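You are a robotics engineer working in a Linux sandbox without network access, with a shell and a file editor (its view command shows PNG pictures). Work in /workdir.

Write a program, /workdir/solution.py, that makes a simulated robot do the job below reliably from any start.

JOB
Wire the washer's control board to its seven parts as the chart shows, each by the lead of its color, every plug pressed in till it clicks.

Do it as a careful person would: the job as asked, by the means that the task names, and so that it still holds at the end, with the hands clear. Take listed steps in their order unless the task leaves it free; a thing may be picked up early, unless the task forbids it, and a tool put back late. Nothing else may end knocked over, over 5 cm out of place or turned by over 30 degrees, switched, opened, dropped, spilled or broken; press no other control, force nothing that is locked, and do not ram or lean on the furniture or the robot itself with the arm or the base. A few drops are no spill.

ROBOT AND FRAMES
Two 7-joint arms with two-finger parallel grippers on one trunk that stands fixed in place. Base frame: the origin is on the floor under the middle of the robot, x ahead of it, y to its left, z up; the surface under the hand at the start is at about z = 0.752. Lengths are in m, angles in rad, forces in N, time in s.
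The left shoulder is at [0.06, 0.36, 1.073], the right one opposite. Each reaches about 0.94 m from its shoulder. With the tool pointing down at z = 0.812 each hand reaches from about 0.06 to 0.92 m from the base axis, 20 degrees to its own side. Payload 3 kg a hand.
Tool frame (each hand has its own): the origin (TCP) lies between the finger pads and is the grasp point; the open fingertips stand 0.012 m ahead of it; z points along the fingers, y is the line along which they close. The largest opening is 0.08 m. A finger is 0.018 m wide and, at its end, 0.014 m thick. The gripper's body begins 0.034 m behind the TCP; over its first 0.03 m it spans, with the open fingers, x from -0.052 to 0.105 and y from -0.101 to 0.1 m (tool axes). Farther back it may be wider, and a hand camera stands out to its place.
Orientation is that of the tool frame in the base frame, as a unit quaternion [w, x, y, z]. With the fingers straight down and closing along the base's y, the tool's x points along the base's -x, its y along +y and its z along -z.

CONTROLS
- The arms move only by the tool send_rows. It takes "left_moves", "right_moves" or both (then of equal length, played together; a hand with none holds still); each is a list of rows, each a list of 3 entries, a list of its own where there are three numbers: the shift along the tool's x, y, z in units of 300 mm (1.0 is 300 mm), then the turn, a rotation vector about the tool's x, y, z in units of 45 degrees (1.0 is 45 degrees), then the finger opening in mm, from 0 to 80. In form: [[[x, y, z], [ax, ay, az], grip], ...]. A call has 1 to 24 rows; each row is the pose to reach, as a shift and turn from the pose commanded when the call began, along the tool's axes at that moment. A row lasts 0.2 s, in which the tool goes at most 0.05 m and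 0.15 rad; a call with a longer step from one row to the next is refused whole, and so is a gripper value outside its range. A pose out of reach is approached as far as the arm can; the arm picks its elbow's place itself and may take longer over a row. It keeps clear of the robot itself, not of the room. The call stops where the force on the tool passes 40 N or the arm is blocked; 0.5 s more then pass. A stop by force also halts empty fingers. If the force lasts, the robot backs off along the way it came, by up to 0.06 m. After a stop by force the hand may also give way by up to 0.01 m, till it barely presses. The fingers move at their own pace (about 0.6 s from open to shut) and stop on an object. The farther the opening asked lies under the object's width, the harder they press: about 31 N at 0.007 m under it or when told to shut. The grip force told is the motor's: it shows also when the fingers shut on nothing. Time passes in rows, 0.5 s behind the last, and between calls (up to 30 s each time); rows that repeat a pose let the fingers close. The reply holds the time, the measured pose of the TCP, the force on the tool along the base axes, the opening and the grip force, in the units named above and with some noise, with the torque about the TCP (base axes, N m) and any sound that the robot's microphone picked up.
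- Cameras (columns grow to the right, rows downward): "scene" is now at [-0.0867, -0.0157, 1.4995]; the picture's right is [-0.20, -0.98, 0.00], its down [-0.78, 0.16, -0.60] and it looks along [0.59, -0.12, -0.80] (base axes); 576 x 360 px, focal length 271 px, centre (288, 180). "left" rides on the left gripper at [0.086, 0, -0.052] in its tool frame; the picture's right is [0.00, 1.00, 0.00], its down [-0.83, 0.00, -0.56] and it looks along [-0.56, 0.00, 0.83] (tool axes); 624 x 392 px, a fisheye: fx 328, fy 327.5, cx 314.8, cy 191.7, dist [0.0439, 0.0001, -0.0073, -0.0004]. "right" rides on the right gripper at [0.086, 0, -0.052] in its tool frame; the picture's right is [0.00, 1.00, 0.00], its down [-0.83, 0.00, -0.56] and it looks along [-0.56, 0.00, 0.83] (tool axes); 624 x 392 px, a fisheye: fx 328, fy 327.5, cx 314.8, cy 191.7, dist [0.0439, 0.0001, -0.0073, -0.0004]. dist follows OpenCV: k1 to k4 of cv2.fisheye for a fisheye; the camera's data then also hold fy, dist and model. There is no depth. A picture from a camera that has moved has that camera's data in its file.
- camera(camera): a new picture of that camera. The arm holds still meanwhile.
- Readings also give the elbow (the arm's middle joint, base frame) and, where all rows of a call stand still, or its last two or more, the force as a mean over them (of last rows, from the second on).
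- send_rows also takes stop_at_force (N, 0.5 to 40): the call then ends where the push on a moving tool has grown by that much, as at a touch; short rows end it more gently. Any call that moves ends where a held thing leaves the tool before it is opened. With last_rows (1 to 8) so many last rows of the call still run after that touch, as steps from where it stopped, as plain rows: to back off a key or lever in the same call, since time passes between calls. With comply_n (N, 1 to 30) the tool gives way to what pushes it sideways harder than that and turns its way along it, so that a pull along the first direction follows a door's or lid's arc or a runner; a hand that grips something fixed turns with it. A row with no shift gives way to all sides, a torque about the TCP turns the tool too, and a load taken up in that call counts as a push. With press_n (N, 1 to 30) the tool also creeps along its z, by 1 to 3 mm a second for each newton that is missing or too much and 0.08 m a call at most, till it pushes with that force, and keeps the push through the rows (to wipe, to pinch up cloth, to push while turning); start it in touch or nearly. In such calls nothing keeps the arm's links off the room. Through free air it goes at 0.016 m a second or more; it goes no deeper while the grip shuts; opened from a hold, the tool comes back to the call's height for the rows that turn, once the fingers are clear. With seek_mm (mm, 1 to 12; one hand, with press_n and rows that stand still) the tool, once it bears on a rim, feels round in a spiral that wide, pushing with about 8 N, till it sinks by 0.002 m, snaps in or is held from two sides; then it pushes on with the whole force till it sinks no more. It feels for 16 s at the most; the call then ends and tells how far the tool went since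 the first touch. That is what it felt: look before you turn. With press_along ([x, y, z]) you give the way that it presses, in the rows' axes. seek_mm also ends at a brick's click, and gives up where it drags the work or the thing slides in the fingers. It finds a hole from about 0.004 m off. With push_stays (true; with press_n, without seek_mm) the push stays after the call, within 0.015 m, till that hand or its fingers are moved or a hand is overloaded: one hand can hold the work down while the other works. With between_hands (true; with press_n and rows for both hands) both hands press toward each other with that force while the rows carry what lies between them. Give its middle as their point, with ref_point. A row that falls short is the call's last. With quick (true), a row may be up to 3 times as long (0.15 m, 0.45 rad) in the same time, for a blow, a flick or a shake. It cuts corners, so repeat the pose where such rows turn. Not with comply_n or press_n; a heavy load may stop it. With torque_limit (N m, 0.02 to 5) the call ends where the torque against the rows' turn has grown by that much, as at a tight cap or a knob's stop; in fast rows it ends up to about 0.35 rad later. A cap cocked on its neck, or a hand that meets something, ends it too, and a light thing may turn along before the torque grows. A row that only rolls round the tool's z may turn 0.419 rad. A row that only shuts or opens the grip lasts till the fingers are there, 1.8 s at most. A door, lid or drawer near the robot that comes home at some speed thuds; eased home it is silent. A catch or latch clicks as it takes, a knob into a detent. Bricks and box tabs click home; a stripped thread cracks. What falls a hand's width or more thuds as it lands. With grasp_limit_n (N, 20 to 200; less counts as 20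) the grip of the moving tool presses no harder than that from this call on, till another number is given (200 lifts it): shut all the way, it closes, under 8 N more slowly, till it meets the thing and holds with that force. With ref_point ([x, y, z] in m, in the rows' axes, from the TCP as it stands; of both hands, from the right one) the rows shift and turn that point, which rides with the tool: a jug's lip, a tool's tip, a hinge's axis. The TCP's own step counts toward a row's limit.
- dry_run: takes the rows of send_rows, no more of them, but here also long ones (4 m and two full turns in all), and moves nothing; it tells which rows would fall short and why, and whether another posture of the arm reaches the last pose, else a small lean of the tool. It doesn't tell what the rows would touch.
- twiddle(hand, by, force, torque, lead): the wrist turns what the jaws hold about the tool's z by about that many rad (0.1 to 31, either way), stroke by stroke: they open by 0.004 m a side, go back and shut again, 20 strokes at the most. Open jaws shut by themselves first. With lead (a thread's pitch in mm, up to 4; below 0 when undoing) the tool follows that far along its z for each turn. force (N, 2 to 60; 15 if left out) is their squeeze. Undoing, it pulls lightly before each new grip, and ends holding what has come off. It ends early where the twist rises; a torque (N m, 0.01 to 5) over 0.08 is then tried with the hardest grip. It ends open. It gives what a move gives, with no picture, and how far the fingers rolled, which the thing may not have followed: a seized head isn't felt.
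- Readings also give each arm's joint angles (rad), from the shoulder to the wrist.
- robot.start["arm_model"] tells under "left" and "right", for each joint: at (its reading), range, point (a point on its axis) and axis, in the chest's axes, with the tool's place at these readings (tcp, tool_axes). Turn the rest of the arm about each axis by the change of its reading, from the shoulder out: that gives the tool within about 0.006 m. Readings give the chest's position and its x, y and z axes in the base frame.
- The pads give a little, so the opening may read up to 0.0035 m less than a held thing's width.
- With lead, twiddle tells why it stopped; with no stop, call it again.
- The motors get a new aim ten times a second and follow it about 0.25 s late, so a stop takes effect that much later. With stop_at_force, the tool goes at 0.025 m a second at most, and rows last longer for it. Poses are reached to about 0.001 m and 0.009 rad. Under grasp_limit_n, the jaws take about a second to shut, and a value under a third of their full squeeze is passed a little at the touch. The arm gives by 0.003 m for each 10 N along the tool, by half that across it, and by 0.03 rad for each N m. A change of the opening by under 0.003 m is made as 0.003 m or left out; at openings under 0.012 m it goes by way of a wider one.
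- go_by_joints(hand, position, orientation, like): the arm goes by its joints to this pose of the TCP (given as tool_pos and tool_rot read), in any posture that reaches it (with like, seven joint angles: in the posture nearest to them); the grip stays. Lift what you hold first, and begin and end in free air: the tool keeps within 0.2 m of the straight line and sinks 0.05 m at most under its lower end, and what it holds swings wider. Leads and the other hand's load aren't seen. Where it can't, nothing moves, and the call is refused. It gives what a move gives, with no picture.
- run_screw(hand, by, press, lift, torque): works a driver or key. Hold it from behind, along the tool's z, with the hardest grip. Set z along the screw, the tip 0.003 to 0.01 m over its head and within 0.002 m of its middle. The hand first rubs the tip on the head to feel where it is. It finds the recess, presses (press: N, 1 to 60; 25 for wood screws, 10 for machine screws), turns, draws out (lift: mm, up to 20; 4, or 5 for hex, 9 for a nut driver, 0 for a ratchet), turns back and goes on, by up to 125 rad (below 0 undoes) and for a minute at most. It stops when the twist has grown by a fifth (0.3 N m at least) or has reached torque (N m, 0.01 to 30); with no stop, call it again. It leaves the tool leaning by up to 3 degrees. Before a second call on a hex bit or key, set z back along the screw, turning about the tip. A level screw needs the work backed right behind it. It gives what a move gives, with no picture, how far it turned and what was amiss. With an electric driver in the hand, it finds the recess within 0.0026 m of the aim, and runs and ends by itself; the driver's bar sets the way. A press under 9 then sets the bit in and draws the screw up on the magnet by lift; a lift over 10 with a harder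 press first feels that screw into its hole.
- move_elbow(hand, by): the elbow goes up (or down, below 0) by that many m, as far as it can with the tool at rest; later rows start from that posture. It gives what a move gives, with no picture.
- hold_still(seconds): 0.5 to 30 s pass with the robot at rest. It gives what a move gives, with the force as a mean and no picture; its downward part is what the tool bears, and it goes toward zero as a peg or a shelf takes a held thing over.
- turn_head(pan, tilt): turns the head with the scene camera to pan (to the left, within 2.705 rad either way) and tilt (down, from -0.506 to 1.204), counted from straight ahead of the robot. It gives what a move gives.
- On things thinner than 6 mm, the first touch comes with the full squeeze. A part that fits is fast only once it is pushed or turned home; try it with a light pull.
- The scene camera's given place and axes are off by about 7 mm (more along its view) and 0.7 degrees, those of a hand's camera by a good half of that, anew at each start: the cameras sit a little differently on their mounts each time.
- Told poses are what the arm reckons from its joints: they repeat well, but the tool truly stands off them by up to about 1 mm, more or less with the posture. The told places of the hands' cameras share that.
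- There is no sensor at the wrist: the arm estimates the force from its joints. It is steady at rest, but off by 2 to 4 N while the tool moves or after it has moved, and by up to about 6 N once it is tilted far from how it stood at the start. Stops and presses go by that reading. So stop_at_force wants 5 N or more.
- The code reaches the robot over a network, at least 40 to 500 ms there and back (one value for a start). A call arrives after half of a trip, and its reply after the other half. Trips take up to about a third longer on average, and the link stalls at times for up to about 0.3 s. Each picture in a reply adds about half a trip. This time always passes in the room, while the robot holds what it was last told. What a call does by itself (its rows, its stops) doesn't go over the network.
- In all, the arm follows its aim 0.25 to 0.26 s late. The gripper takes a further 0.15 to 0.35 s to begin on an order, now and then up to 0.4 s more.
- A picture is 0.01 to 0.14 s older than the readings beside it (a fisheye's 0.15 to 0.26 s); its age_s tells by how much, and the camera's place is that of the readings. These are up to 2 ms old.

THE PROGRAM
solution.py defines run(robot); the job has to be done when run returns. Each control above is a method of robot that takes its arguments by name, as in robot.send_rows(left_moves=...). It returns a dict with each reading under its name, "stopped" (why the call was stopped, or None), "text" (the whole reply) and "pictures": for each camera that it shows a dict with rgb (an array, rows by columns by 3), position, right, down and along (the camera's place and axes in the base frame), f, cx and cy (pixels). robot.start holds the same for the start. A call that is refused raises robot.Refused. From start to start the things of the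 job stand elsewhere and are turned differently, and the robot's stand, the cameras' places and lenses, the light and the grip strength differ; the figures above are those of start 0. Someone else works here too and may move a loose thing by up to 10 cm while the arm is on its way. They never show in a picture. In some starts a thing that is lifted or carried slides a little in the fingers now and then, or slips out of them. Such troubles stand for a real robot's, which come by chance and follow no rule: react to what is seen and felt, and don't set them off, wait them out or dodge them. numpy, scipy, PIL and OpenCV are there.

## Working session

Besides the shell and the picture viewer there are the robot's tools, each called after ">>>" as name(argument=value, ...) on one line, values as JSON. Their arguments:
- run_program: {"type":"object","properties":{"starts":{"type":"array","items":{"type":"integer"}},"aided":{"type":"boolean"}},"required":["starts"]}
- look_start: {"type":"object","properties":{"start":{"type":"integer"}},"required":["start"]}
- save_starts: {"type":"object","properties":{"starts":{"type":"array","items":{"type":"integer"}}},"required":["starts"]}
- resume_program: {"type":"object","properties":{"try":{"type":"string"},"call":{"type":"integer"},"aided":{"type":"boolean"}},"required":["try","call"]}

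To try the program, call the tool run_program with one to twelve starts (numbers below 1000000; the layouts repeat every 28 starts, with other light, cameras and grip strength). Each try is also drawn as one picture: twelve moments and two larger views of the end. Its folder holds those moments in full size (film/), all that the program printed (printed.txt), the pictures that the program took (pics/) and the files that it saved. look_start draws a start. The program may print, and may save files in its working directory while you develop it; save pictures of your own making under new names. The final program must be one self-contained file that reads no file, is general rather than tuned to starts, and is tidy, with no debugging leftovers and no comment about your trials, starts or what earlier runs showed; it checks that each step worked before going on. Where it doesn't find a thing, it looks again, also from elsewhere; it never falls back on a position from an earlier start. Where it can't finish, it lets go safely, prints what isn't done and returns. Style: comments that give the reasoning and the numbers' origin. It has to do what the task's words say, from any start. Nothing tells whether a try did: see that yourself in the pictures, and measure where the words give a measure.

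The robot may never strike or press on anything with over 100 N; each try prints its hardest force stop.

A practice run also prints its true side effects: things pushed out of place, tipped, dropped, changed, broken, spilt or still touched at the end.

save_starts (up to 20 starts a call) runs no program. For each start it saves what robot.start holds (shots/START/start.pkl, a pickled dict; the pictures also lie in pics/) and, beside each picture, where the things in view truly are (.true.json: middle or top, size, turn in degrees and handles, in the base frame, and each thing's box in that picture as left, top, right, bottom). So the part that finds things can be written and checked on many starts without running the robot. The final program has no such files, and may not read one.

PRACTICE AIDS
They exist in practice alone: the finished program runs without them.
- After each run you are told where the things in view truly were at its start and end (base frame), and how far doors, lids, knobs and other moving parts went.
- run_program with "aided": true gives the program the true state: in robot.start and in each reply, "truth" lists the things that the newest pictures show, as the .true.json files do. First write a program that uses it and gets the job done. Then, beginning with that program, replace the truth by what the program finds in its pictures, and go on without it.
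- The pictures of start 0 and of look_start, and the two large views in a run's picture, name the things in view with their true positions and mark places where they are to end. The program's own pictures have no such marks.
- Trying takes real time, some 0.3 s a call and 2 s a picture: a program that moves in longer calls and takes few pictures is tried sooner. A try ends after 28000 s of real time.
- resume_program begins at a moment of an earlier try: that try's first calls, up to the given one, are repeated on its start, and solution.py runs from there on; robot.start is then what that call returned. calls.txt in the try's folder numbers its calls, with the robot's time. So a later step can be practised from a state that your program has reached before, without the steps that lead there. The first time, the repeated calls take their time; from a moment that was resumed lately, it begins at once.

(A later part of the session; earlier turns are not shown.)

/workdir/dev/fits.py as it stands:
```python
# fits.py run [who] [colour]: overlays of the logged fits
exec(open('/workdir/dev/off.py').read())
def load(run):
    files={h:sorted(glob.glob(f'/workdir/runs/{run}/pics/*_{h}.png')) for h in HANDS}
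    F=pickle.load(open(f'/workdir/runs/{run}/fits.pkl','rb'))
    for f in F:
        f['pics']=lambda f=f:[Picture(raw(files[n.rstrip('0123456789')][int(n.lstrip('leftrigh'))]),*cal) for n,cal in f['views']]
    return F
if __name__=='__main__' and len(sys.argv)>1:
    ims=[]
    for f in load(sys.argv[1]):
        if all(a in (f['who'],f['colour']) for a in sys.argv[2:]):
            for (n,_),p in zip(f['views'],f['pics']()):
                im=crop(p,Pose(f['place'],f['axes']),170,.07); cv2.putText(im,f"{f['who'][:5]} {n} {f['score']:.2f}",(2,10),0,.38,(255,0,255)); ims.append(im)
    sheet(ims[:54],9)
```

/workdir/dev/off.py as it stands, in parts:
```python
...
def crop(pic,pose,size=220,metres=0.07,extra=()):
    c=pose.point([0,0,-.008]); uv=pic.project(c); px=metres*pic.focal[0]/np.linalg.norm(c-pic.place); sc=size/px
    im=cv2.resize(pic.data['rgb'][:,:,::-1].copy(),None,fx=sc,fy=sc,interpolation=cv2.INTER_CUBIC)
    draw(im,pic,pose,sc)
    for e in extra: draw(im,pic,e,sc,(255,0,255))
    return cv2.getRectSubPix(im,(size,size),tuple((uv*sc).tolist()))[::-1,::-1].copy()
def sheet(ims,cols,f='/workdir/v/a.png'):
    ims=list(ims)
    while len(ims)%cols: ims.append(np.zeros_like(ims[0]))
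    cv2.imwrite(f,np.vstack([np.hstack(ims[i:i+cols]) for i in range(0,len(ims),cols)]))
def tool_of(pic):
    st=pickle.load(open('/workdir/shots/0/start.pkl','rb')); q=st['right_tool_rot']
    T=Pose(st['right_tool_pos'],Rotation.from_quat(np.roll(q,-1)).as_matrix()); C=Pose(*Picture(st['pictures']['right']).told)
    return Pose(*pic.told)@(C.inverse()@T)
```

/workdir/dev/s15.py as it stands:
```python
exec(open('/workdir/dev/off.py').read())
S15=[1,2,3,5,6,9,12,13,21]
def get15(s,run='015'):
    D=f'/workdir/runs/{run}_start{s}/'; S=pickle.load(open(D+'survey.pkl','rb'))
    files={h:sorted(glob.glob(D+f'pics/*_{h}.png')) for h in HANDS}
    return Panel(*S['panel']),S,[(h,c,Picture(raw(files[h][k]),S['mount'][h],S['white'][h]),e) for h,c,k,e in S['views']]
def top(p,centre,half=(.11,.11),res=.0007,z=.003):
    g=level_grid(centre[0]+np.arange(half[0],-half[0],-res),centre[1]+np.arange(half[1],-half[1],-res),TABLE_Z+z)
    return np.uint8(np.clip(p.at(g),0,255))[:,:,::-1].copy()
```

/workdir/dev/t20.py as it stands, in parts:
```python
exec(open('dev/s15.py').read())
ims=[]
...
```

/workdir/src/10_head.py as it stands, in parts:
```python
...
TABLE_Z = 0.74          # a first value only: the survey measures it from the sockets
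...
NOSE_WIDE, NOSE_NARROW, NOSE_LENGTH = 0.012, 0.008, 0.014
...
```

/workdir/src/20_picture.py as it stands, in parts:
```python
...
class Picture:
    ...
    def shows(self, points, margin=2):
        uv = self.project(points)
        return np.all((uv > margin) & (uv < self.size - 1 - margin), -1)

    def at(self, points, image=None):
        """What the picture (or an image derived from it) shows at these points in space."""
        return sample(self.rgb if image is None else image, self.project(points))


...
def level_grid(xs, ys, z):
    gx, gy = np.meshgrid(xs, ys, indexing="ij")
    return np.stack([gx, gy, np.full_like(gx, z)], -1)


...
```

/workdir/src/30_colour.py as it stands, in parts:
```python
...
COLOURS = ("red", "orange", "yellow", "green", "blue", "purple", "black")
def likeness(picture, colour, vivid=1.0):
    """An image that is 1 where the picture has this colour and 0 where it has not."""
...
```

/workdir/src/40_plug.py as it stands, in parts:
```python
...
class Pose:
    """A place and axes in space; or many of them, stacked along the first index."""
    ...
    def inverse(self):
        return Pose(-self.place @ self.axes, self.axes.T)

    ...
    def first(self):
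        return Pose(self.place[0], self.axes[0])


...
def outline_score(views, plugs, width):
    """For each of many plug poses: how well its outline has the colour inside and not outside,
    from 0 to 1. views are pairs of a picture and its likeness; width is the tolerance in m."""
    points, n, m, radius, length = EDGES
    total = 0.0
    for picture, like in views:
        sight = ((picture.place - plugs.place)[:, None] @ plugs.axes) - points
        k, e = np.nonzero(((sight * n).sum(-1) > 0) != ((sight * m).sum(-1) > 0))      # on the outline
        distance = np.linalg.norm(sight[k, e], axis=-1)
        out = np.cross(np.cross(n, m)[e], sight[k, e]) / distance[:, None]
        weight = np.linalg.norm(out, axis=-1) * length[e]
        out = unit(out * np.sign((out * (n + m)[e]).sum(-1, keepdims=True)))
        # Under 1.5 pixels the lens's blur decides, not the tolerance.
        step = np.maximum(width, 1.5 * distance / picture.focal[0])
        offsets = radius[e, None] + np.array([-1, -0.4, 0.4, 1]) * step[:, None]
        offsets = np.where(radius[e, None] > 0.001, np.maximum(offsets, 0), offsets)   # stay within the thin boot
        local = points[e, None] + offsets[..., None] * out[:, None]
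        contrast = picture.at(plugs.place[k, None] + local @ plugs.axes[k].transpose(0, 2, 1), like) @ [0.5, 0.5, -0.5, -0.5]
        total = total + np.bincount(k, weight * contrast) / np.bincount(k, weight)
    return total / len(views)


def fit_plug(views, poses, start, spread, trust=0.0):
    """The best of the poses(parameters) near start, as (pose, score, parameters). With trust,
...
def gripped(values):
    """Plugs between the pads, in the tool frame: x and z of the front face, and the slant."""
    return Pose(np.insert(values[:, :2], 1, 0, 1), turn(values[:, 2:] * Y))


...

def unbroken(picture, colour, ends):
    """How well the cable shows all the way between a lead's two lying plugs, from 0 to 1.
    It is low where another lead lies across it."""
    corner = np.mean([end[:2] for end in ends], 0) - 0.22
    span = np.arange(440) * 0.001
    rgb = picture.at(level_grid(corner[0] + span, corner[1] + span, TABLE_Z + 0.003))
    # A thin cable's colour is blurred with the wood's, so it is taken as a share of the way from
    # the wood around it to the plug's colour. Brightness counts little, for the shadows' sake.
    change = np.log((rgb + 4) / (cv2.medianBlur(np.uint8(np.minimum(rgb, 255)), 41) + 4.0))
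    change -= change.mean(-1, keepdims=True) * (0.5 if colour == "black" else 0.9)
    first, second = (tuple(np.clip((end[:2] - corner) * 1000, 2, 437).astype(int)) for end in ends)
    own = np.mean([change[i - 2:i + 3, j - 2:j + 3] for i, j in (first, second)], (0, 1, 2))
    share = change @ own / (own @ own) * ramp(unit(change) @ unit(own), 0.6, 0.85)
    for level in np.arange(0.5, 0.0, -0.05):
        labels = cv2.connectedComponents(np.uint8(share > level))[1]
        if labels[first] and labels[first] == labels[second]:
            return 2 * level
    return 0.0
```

View /workdir/v/a.png

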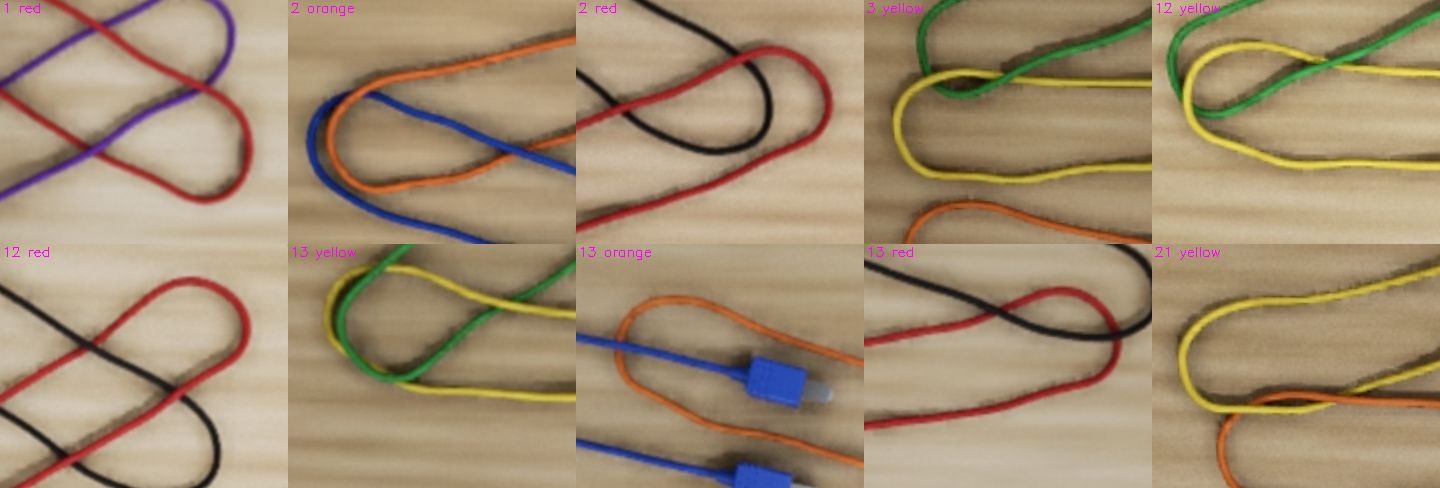

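```bash
cd /workdir && cat > dev/t21.py <<'EOF'
exec(open('dev/s15.py').read())
def tangle(picture, colour, ends, others):
    corner = np.mean([end[:2] for end in ends], 0) - 0.2
    span = np.arange(800) * 0.0005
    grid = level_grid(corner[0] + span, corner[1] + span, TABLE_Z + 0.003)
    seen = picture.shows(grid)
    masks = {c: (picture.at(grid, likeness(picture, c, vivid=1.2)) > 0.4) & seen for c in COLOURS}
    count, pieces = cv2.connectedComponents(np.uint8(masks[colour]))
    own = []
    for end in ends:
        i, j = np.clip((end[:2] - corner) / 0.0005, 10, 790).astype(int)
        own.append(np.bincount(pieces[i - 10:i + 10, j - 10:j + 10].ravel(), minlength=count + 1)[1:].argmax() + 1)
    if len(own) == 2 and own[0] == own[1]:
        return [0, 0], masks
    result = []
    for piece in own:
        near = cv2.dilate(np.uint8(pieces == piece), np.ones((7, 7))) > 0
        cuts = 0
        for other in others:
            _, theirs, stats, _ = cv2.connectedComponentsWithStats(np.uint8(masks[other]))
            touched = np.unique(theirs[near & masks[other]])
            cuts += (stats[touched, cv2.CC_STAT_AREA] > 200).sum() > 1
        result.append(1 if cuts else 2)
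    return result, masks
ims=[]
COL=dict(red=(0,0,255),orange=(0,140,255),yellow=(0,255,255),green=(0,200,0),blue=(255,80,0),purple=(200,0,160),black=(255,255,255))
for s in S15:
    panel,S,V=get15(s); line=f'{s}:'
    for h,c,p,e in V:
        if c=='all': present={n for _,n,_ in e}; continue
        e=sorted(e,key=lambda v:v[0])
        r,m=tangle(p,c,e,present-{c}); line+=f' {c[:3]}{r}'
        if max(r):
            im=np.zeros((800,800,3),np.uint8)
            for k in m: im[m[k]]=COL[k]
            im=im[200:600,330:730] if h=='left' else im[200:600,70:470]
            im=cv2.resize(im[::-1,::-1],None,fx=.5,fy=.5,interpolation=cv2.INTER_AREA); cv2.putText(im,f'{s} {c} {r}',(2,12),0,.4,(255,0,255)); ims.append(im)
    print(line)
sheet(ims,7)
EOF
python3 dev/t21.py
```

```text
1: ora[0, 0] yel[0, 0] gre[0, 0] blu[0, 0] red[1, 1] pur[1, 2] bla[0, 0]
2: ora[2, 1] yel[0, 0] gre[0, 0] blu[2, 1] red[0, 0] pur[0, 0] bla[2, 2]
3: ora[0, 0] yel[1, 2] gre[1, 2] blu[0, 0] red[0, 0] pur[0, 0] bla[0, 0]
5: ora[0, 0] yel[0, 0] gre[0, 0] blu[0, 0] red[0, 0] pur[0, 0] bla[0, 0]
6: ora[0, 0] yel[0, 0] gre[0, 0] blu[0, 0] red[0, 0] pur[0, 0] bla[0, 0]
9: ora[0, 0] yel[0, 0] gre[0, 0] blu[0, 0] red[0, 0] pur[0, 0] bla[0, 0]
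12: ora[0, 0] yel[1, 2] gre[1, 2] blu[0, 0] red[1, 1] pur[0, 0] bla[2, 1]
13: ora[2, 2] yel[2, 1] gre[2, 1] blu[0, 0] red[2, 1] pur[0, 0] bla[0, 0]
21: ora[2, 1] yel[2, 1] gre[0, 0] blu[0, 0] red[0, 0] pur[0, 0] bla[0, 0]
```

View /workdir/v/a.png

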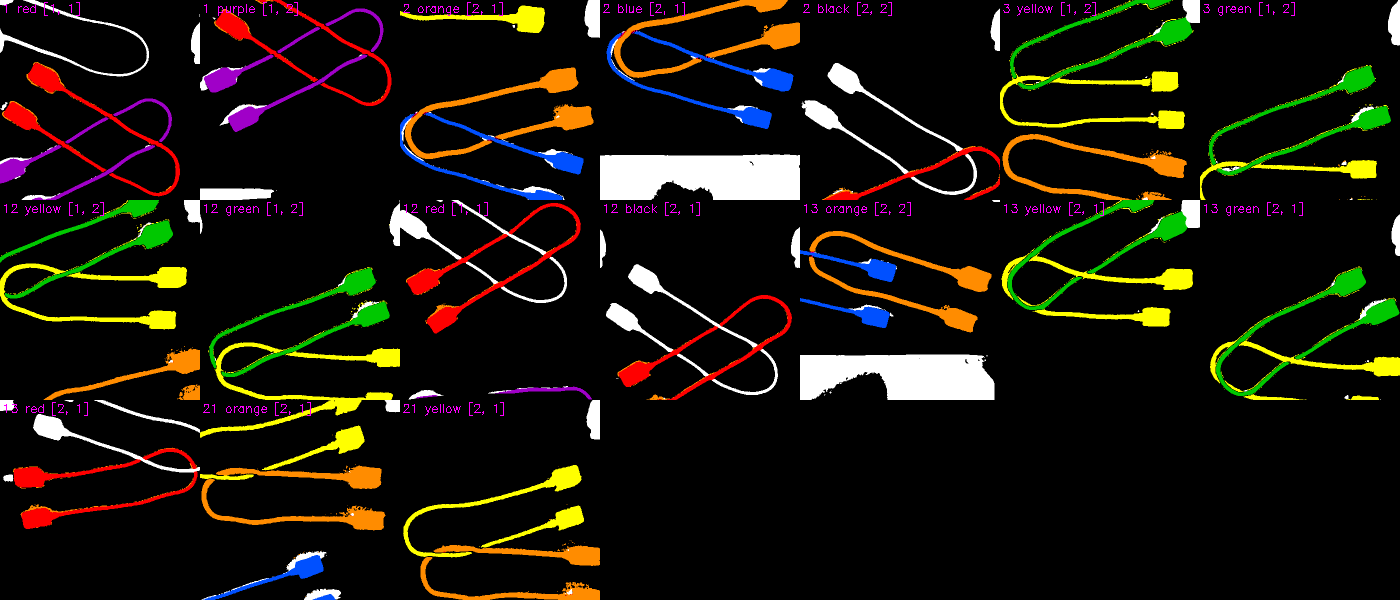

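```bash
cd /workdir && cp -r src /tmp/src_old && python3 - <<'EOF'
p='src/40_plug.py'; s=open(p).read()
a=s.index('def unbroken(')
s=s[:a]+'''def tangles(picture, colour, ends, others):
    """How badly lifting each of a lead's lying plugs would drag the other leads along.

    0: nothing lies on this lead. 1: from this end, the cable passes over another before it dives
    under one, so lifting undoes half of their clasp. 2: it dives first, and would wind the other
    round itself. A cable that dives shows as two pieces in the picture."""
    step, corner = 0.0005, np.mean([end[:2] for end in ends], 0) - 0.2
    grid = level_grid(corner[0] + step * np.arange(800), corner[1] + step * np.arange(800), TABLE_Z + 0.003)

    def pieces(of):
        mask = (picture.at(grid, likeness(picture, of, vivid=1.2)) > 0.4) & picture.shows(grid)
        _, labels, stats, _ = cv2.connectedComponentsWithStats(np.uint8(mask))
        return labels * (stats[labels, cv2.CC_STAT_AREA] > 200)     # under 14 mm of cable is noise

    labels = pieces(colour)
    own = [labels[i - 8:i + 8, j - 8:j + 8].max()
           for i, j in (np.clip((end[:2] - corner) / step, 8, 792).astype(int) for end in ends)]
    if len(own) == 2 and own[0] == own[1] > 0:
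        return [0, 0]
    theirs = [pieces(other) for other in others]
    beside = [cv2.dilate(np.uint8(labels == piece), np.ones((7, 7))) > 0 for piece in own]
    return [1 if any(len(set(other[near]) - {0}) > 1 for other in theirs) else 2 for near in beside]
'''
# the nose hides part of the outline
s=s.replace('''        distance = np.linalg.norm(sight[k, e], axis=-1)
''','''        # Where the grey nose hides the outline there is no contrast to be had.
        passing = points[e, :2] + sight[k, e, :2] * ((NOSE_LENGTH / 2 - points[e, 2]) / np.maximum(sight[k, e, 2], 1e-6))[:, None]
        k, e = (index[abs(passing).max(1) > NOSE_WIDE / 2] for index in (k, e))
        distance = np.linalg.norm(sight[k, e], axis=-1)
''')
open(p,'w').write(s)
EOF
cat > dev/t22.py <<'EOF'
exec(open('dev/fits.py').read().split("if __name__")[0])
ims=[]
for f in load('014_start4'):
    if f['who']=='measure_held' and len(f['views'])==2 and f['start'][2]>0.1 and int(f['views'][0][0][4:])<45:
        pics=f['pics'](); 
        k=int(np.argmin([np.linalg.norm(tool_of(p).place-f['place']) for p in pics])); tool=tool_of(pics[k])
        if k==0: tool=Pose(f['place'],f['axes'])@gripped(f['values'][None]).first().inverse()
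        else: tool=Pose(f['place'],f['axes'])@gripped(f['values'][None]).first().inverse()
        P,sc,v=fit_plug([(p,likeness(p,f['colour'])) for p in pics],lambda x:tool@gripped(x),f['start'],np.array([.004,.004,.2]),trust=.01)
        d=Pose(f['place'],f['axes']).inverse()@P
        print(f['views'][0][0],f['colour'],f['values'].round(4),v.round(4),round(sc,2),(d.place*1000).round(1))
        if f['views'][0][0] in('left15','left27','left37','left23'):
            for p in pics: ims.append(crop(p,P,200,.05))
sheet(ims,8)
EOF
python3 dev/t22.py
```

```text
left11 yellow [0.0074 0.0168 0.8276] [0.0073 0.0169 0.8223] 0.6 [-0.1  0.  -0. ]
left15 yellow [0.0112 0.0088 0.9312] [0.0113 0.0087 0.9355] 0.43 [0.1 0.  0.1]
left16 yellow [0.011  0.009  0.9314] [0.0111 0.009  0.9313] 0.46 [ 0. -0.  0.]
left17 yellow [0.0108 0.0086 0.9817] [0.0109 0.0086 0.9805] 0.45 [0. 0. 0.]
left18 yellow [0.0112 0.0094 0.8985] [0.0114 0.0094 0.9106] 0.46 [0.1 0.  0.1]
left19 yellow [0.0117 0.0086 0.9462] [0.0117 0.0086 0.9468] 0.44 [-0.  0. -0.]
left23 orange [0.0067 0.0166 0.7892] [0.0065 0.0168 0.7574] 0.63 [-0.3 -0.  -0.1]
left27 orange [0.0086 0.011  0.8767] [0.0085 0.011  0.8731] 0.62 [-0.1  0.  -0. ]
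left28 orange [0.0086 0.011  0.8727] [0.0087 0.011  0.872 ] 0.61 [ 0.1 -0.   0.1]
left29 orange [0.0088 0.0109 0.853 ] [0.0093 0.0112 0.8233] 0.6 [ 0.1 -0.   0.6]
left33 blue [0.0072 0.0163 0.7391] [0.0072 0.0164 0.7392] 0.62 [-0.  0.  0.]
left37 blue [0.0106 0.0108 0.8713] [0.0107 0.0109 0.8714] 0.64 [ 0.  -0.   0.1]
left38 blue [0.0098 0.0108 0.8977] [0.0098 0.0108 0.8985] 0.65 [ 0. -0.  0.]
left39 blue [0.0108 0.0113 0.8622] [0.0108 0.0113 0.8593] 0.65 [-0.  0.  0.]
left43 green [0.0059 0.0144 0.7922] [0.0058 0.0145 0.7882] 0.59 [-0.1 -0.  -0. ]
```

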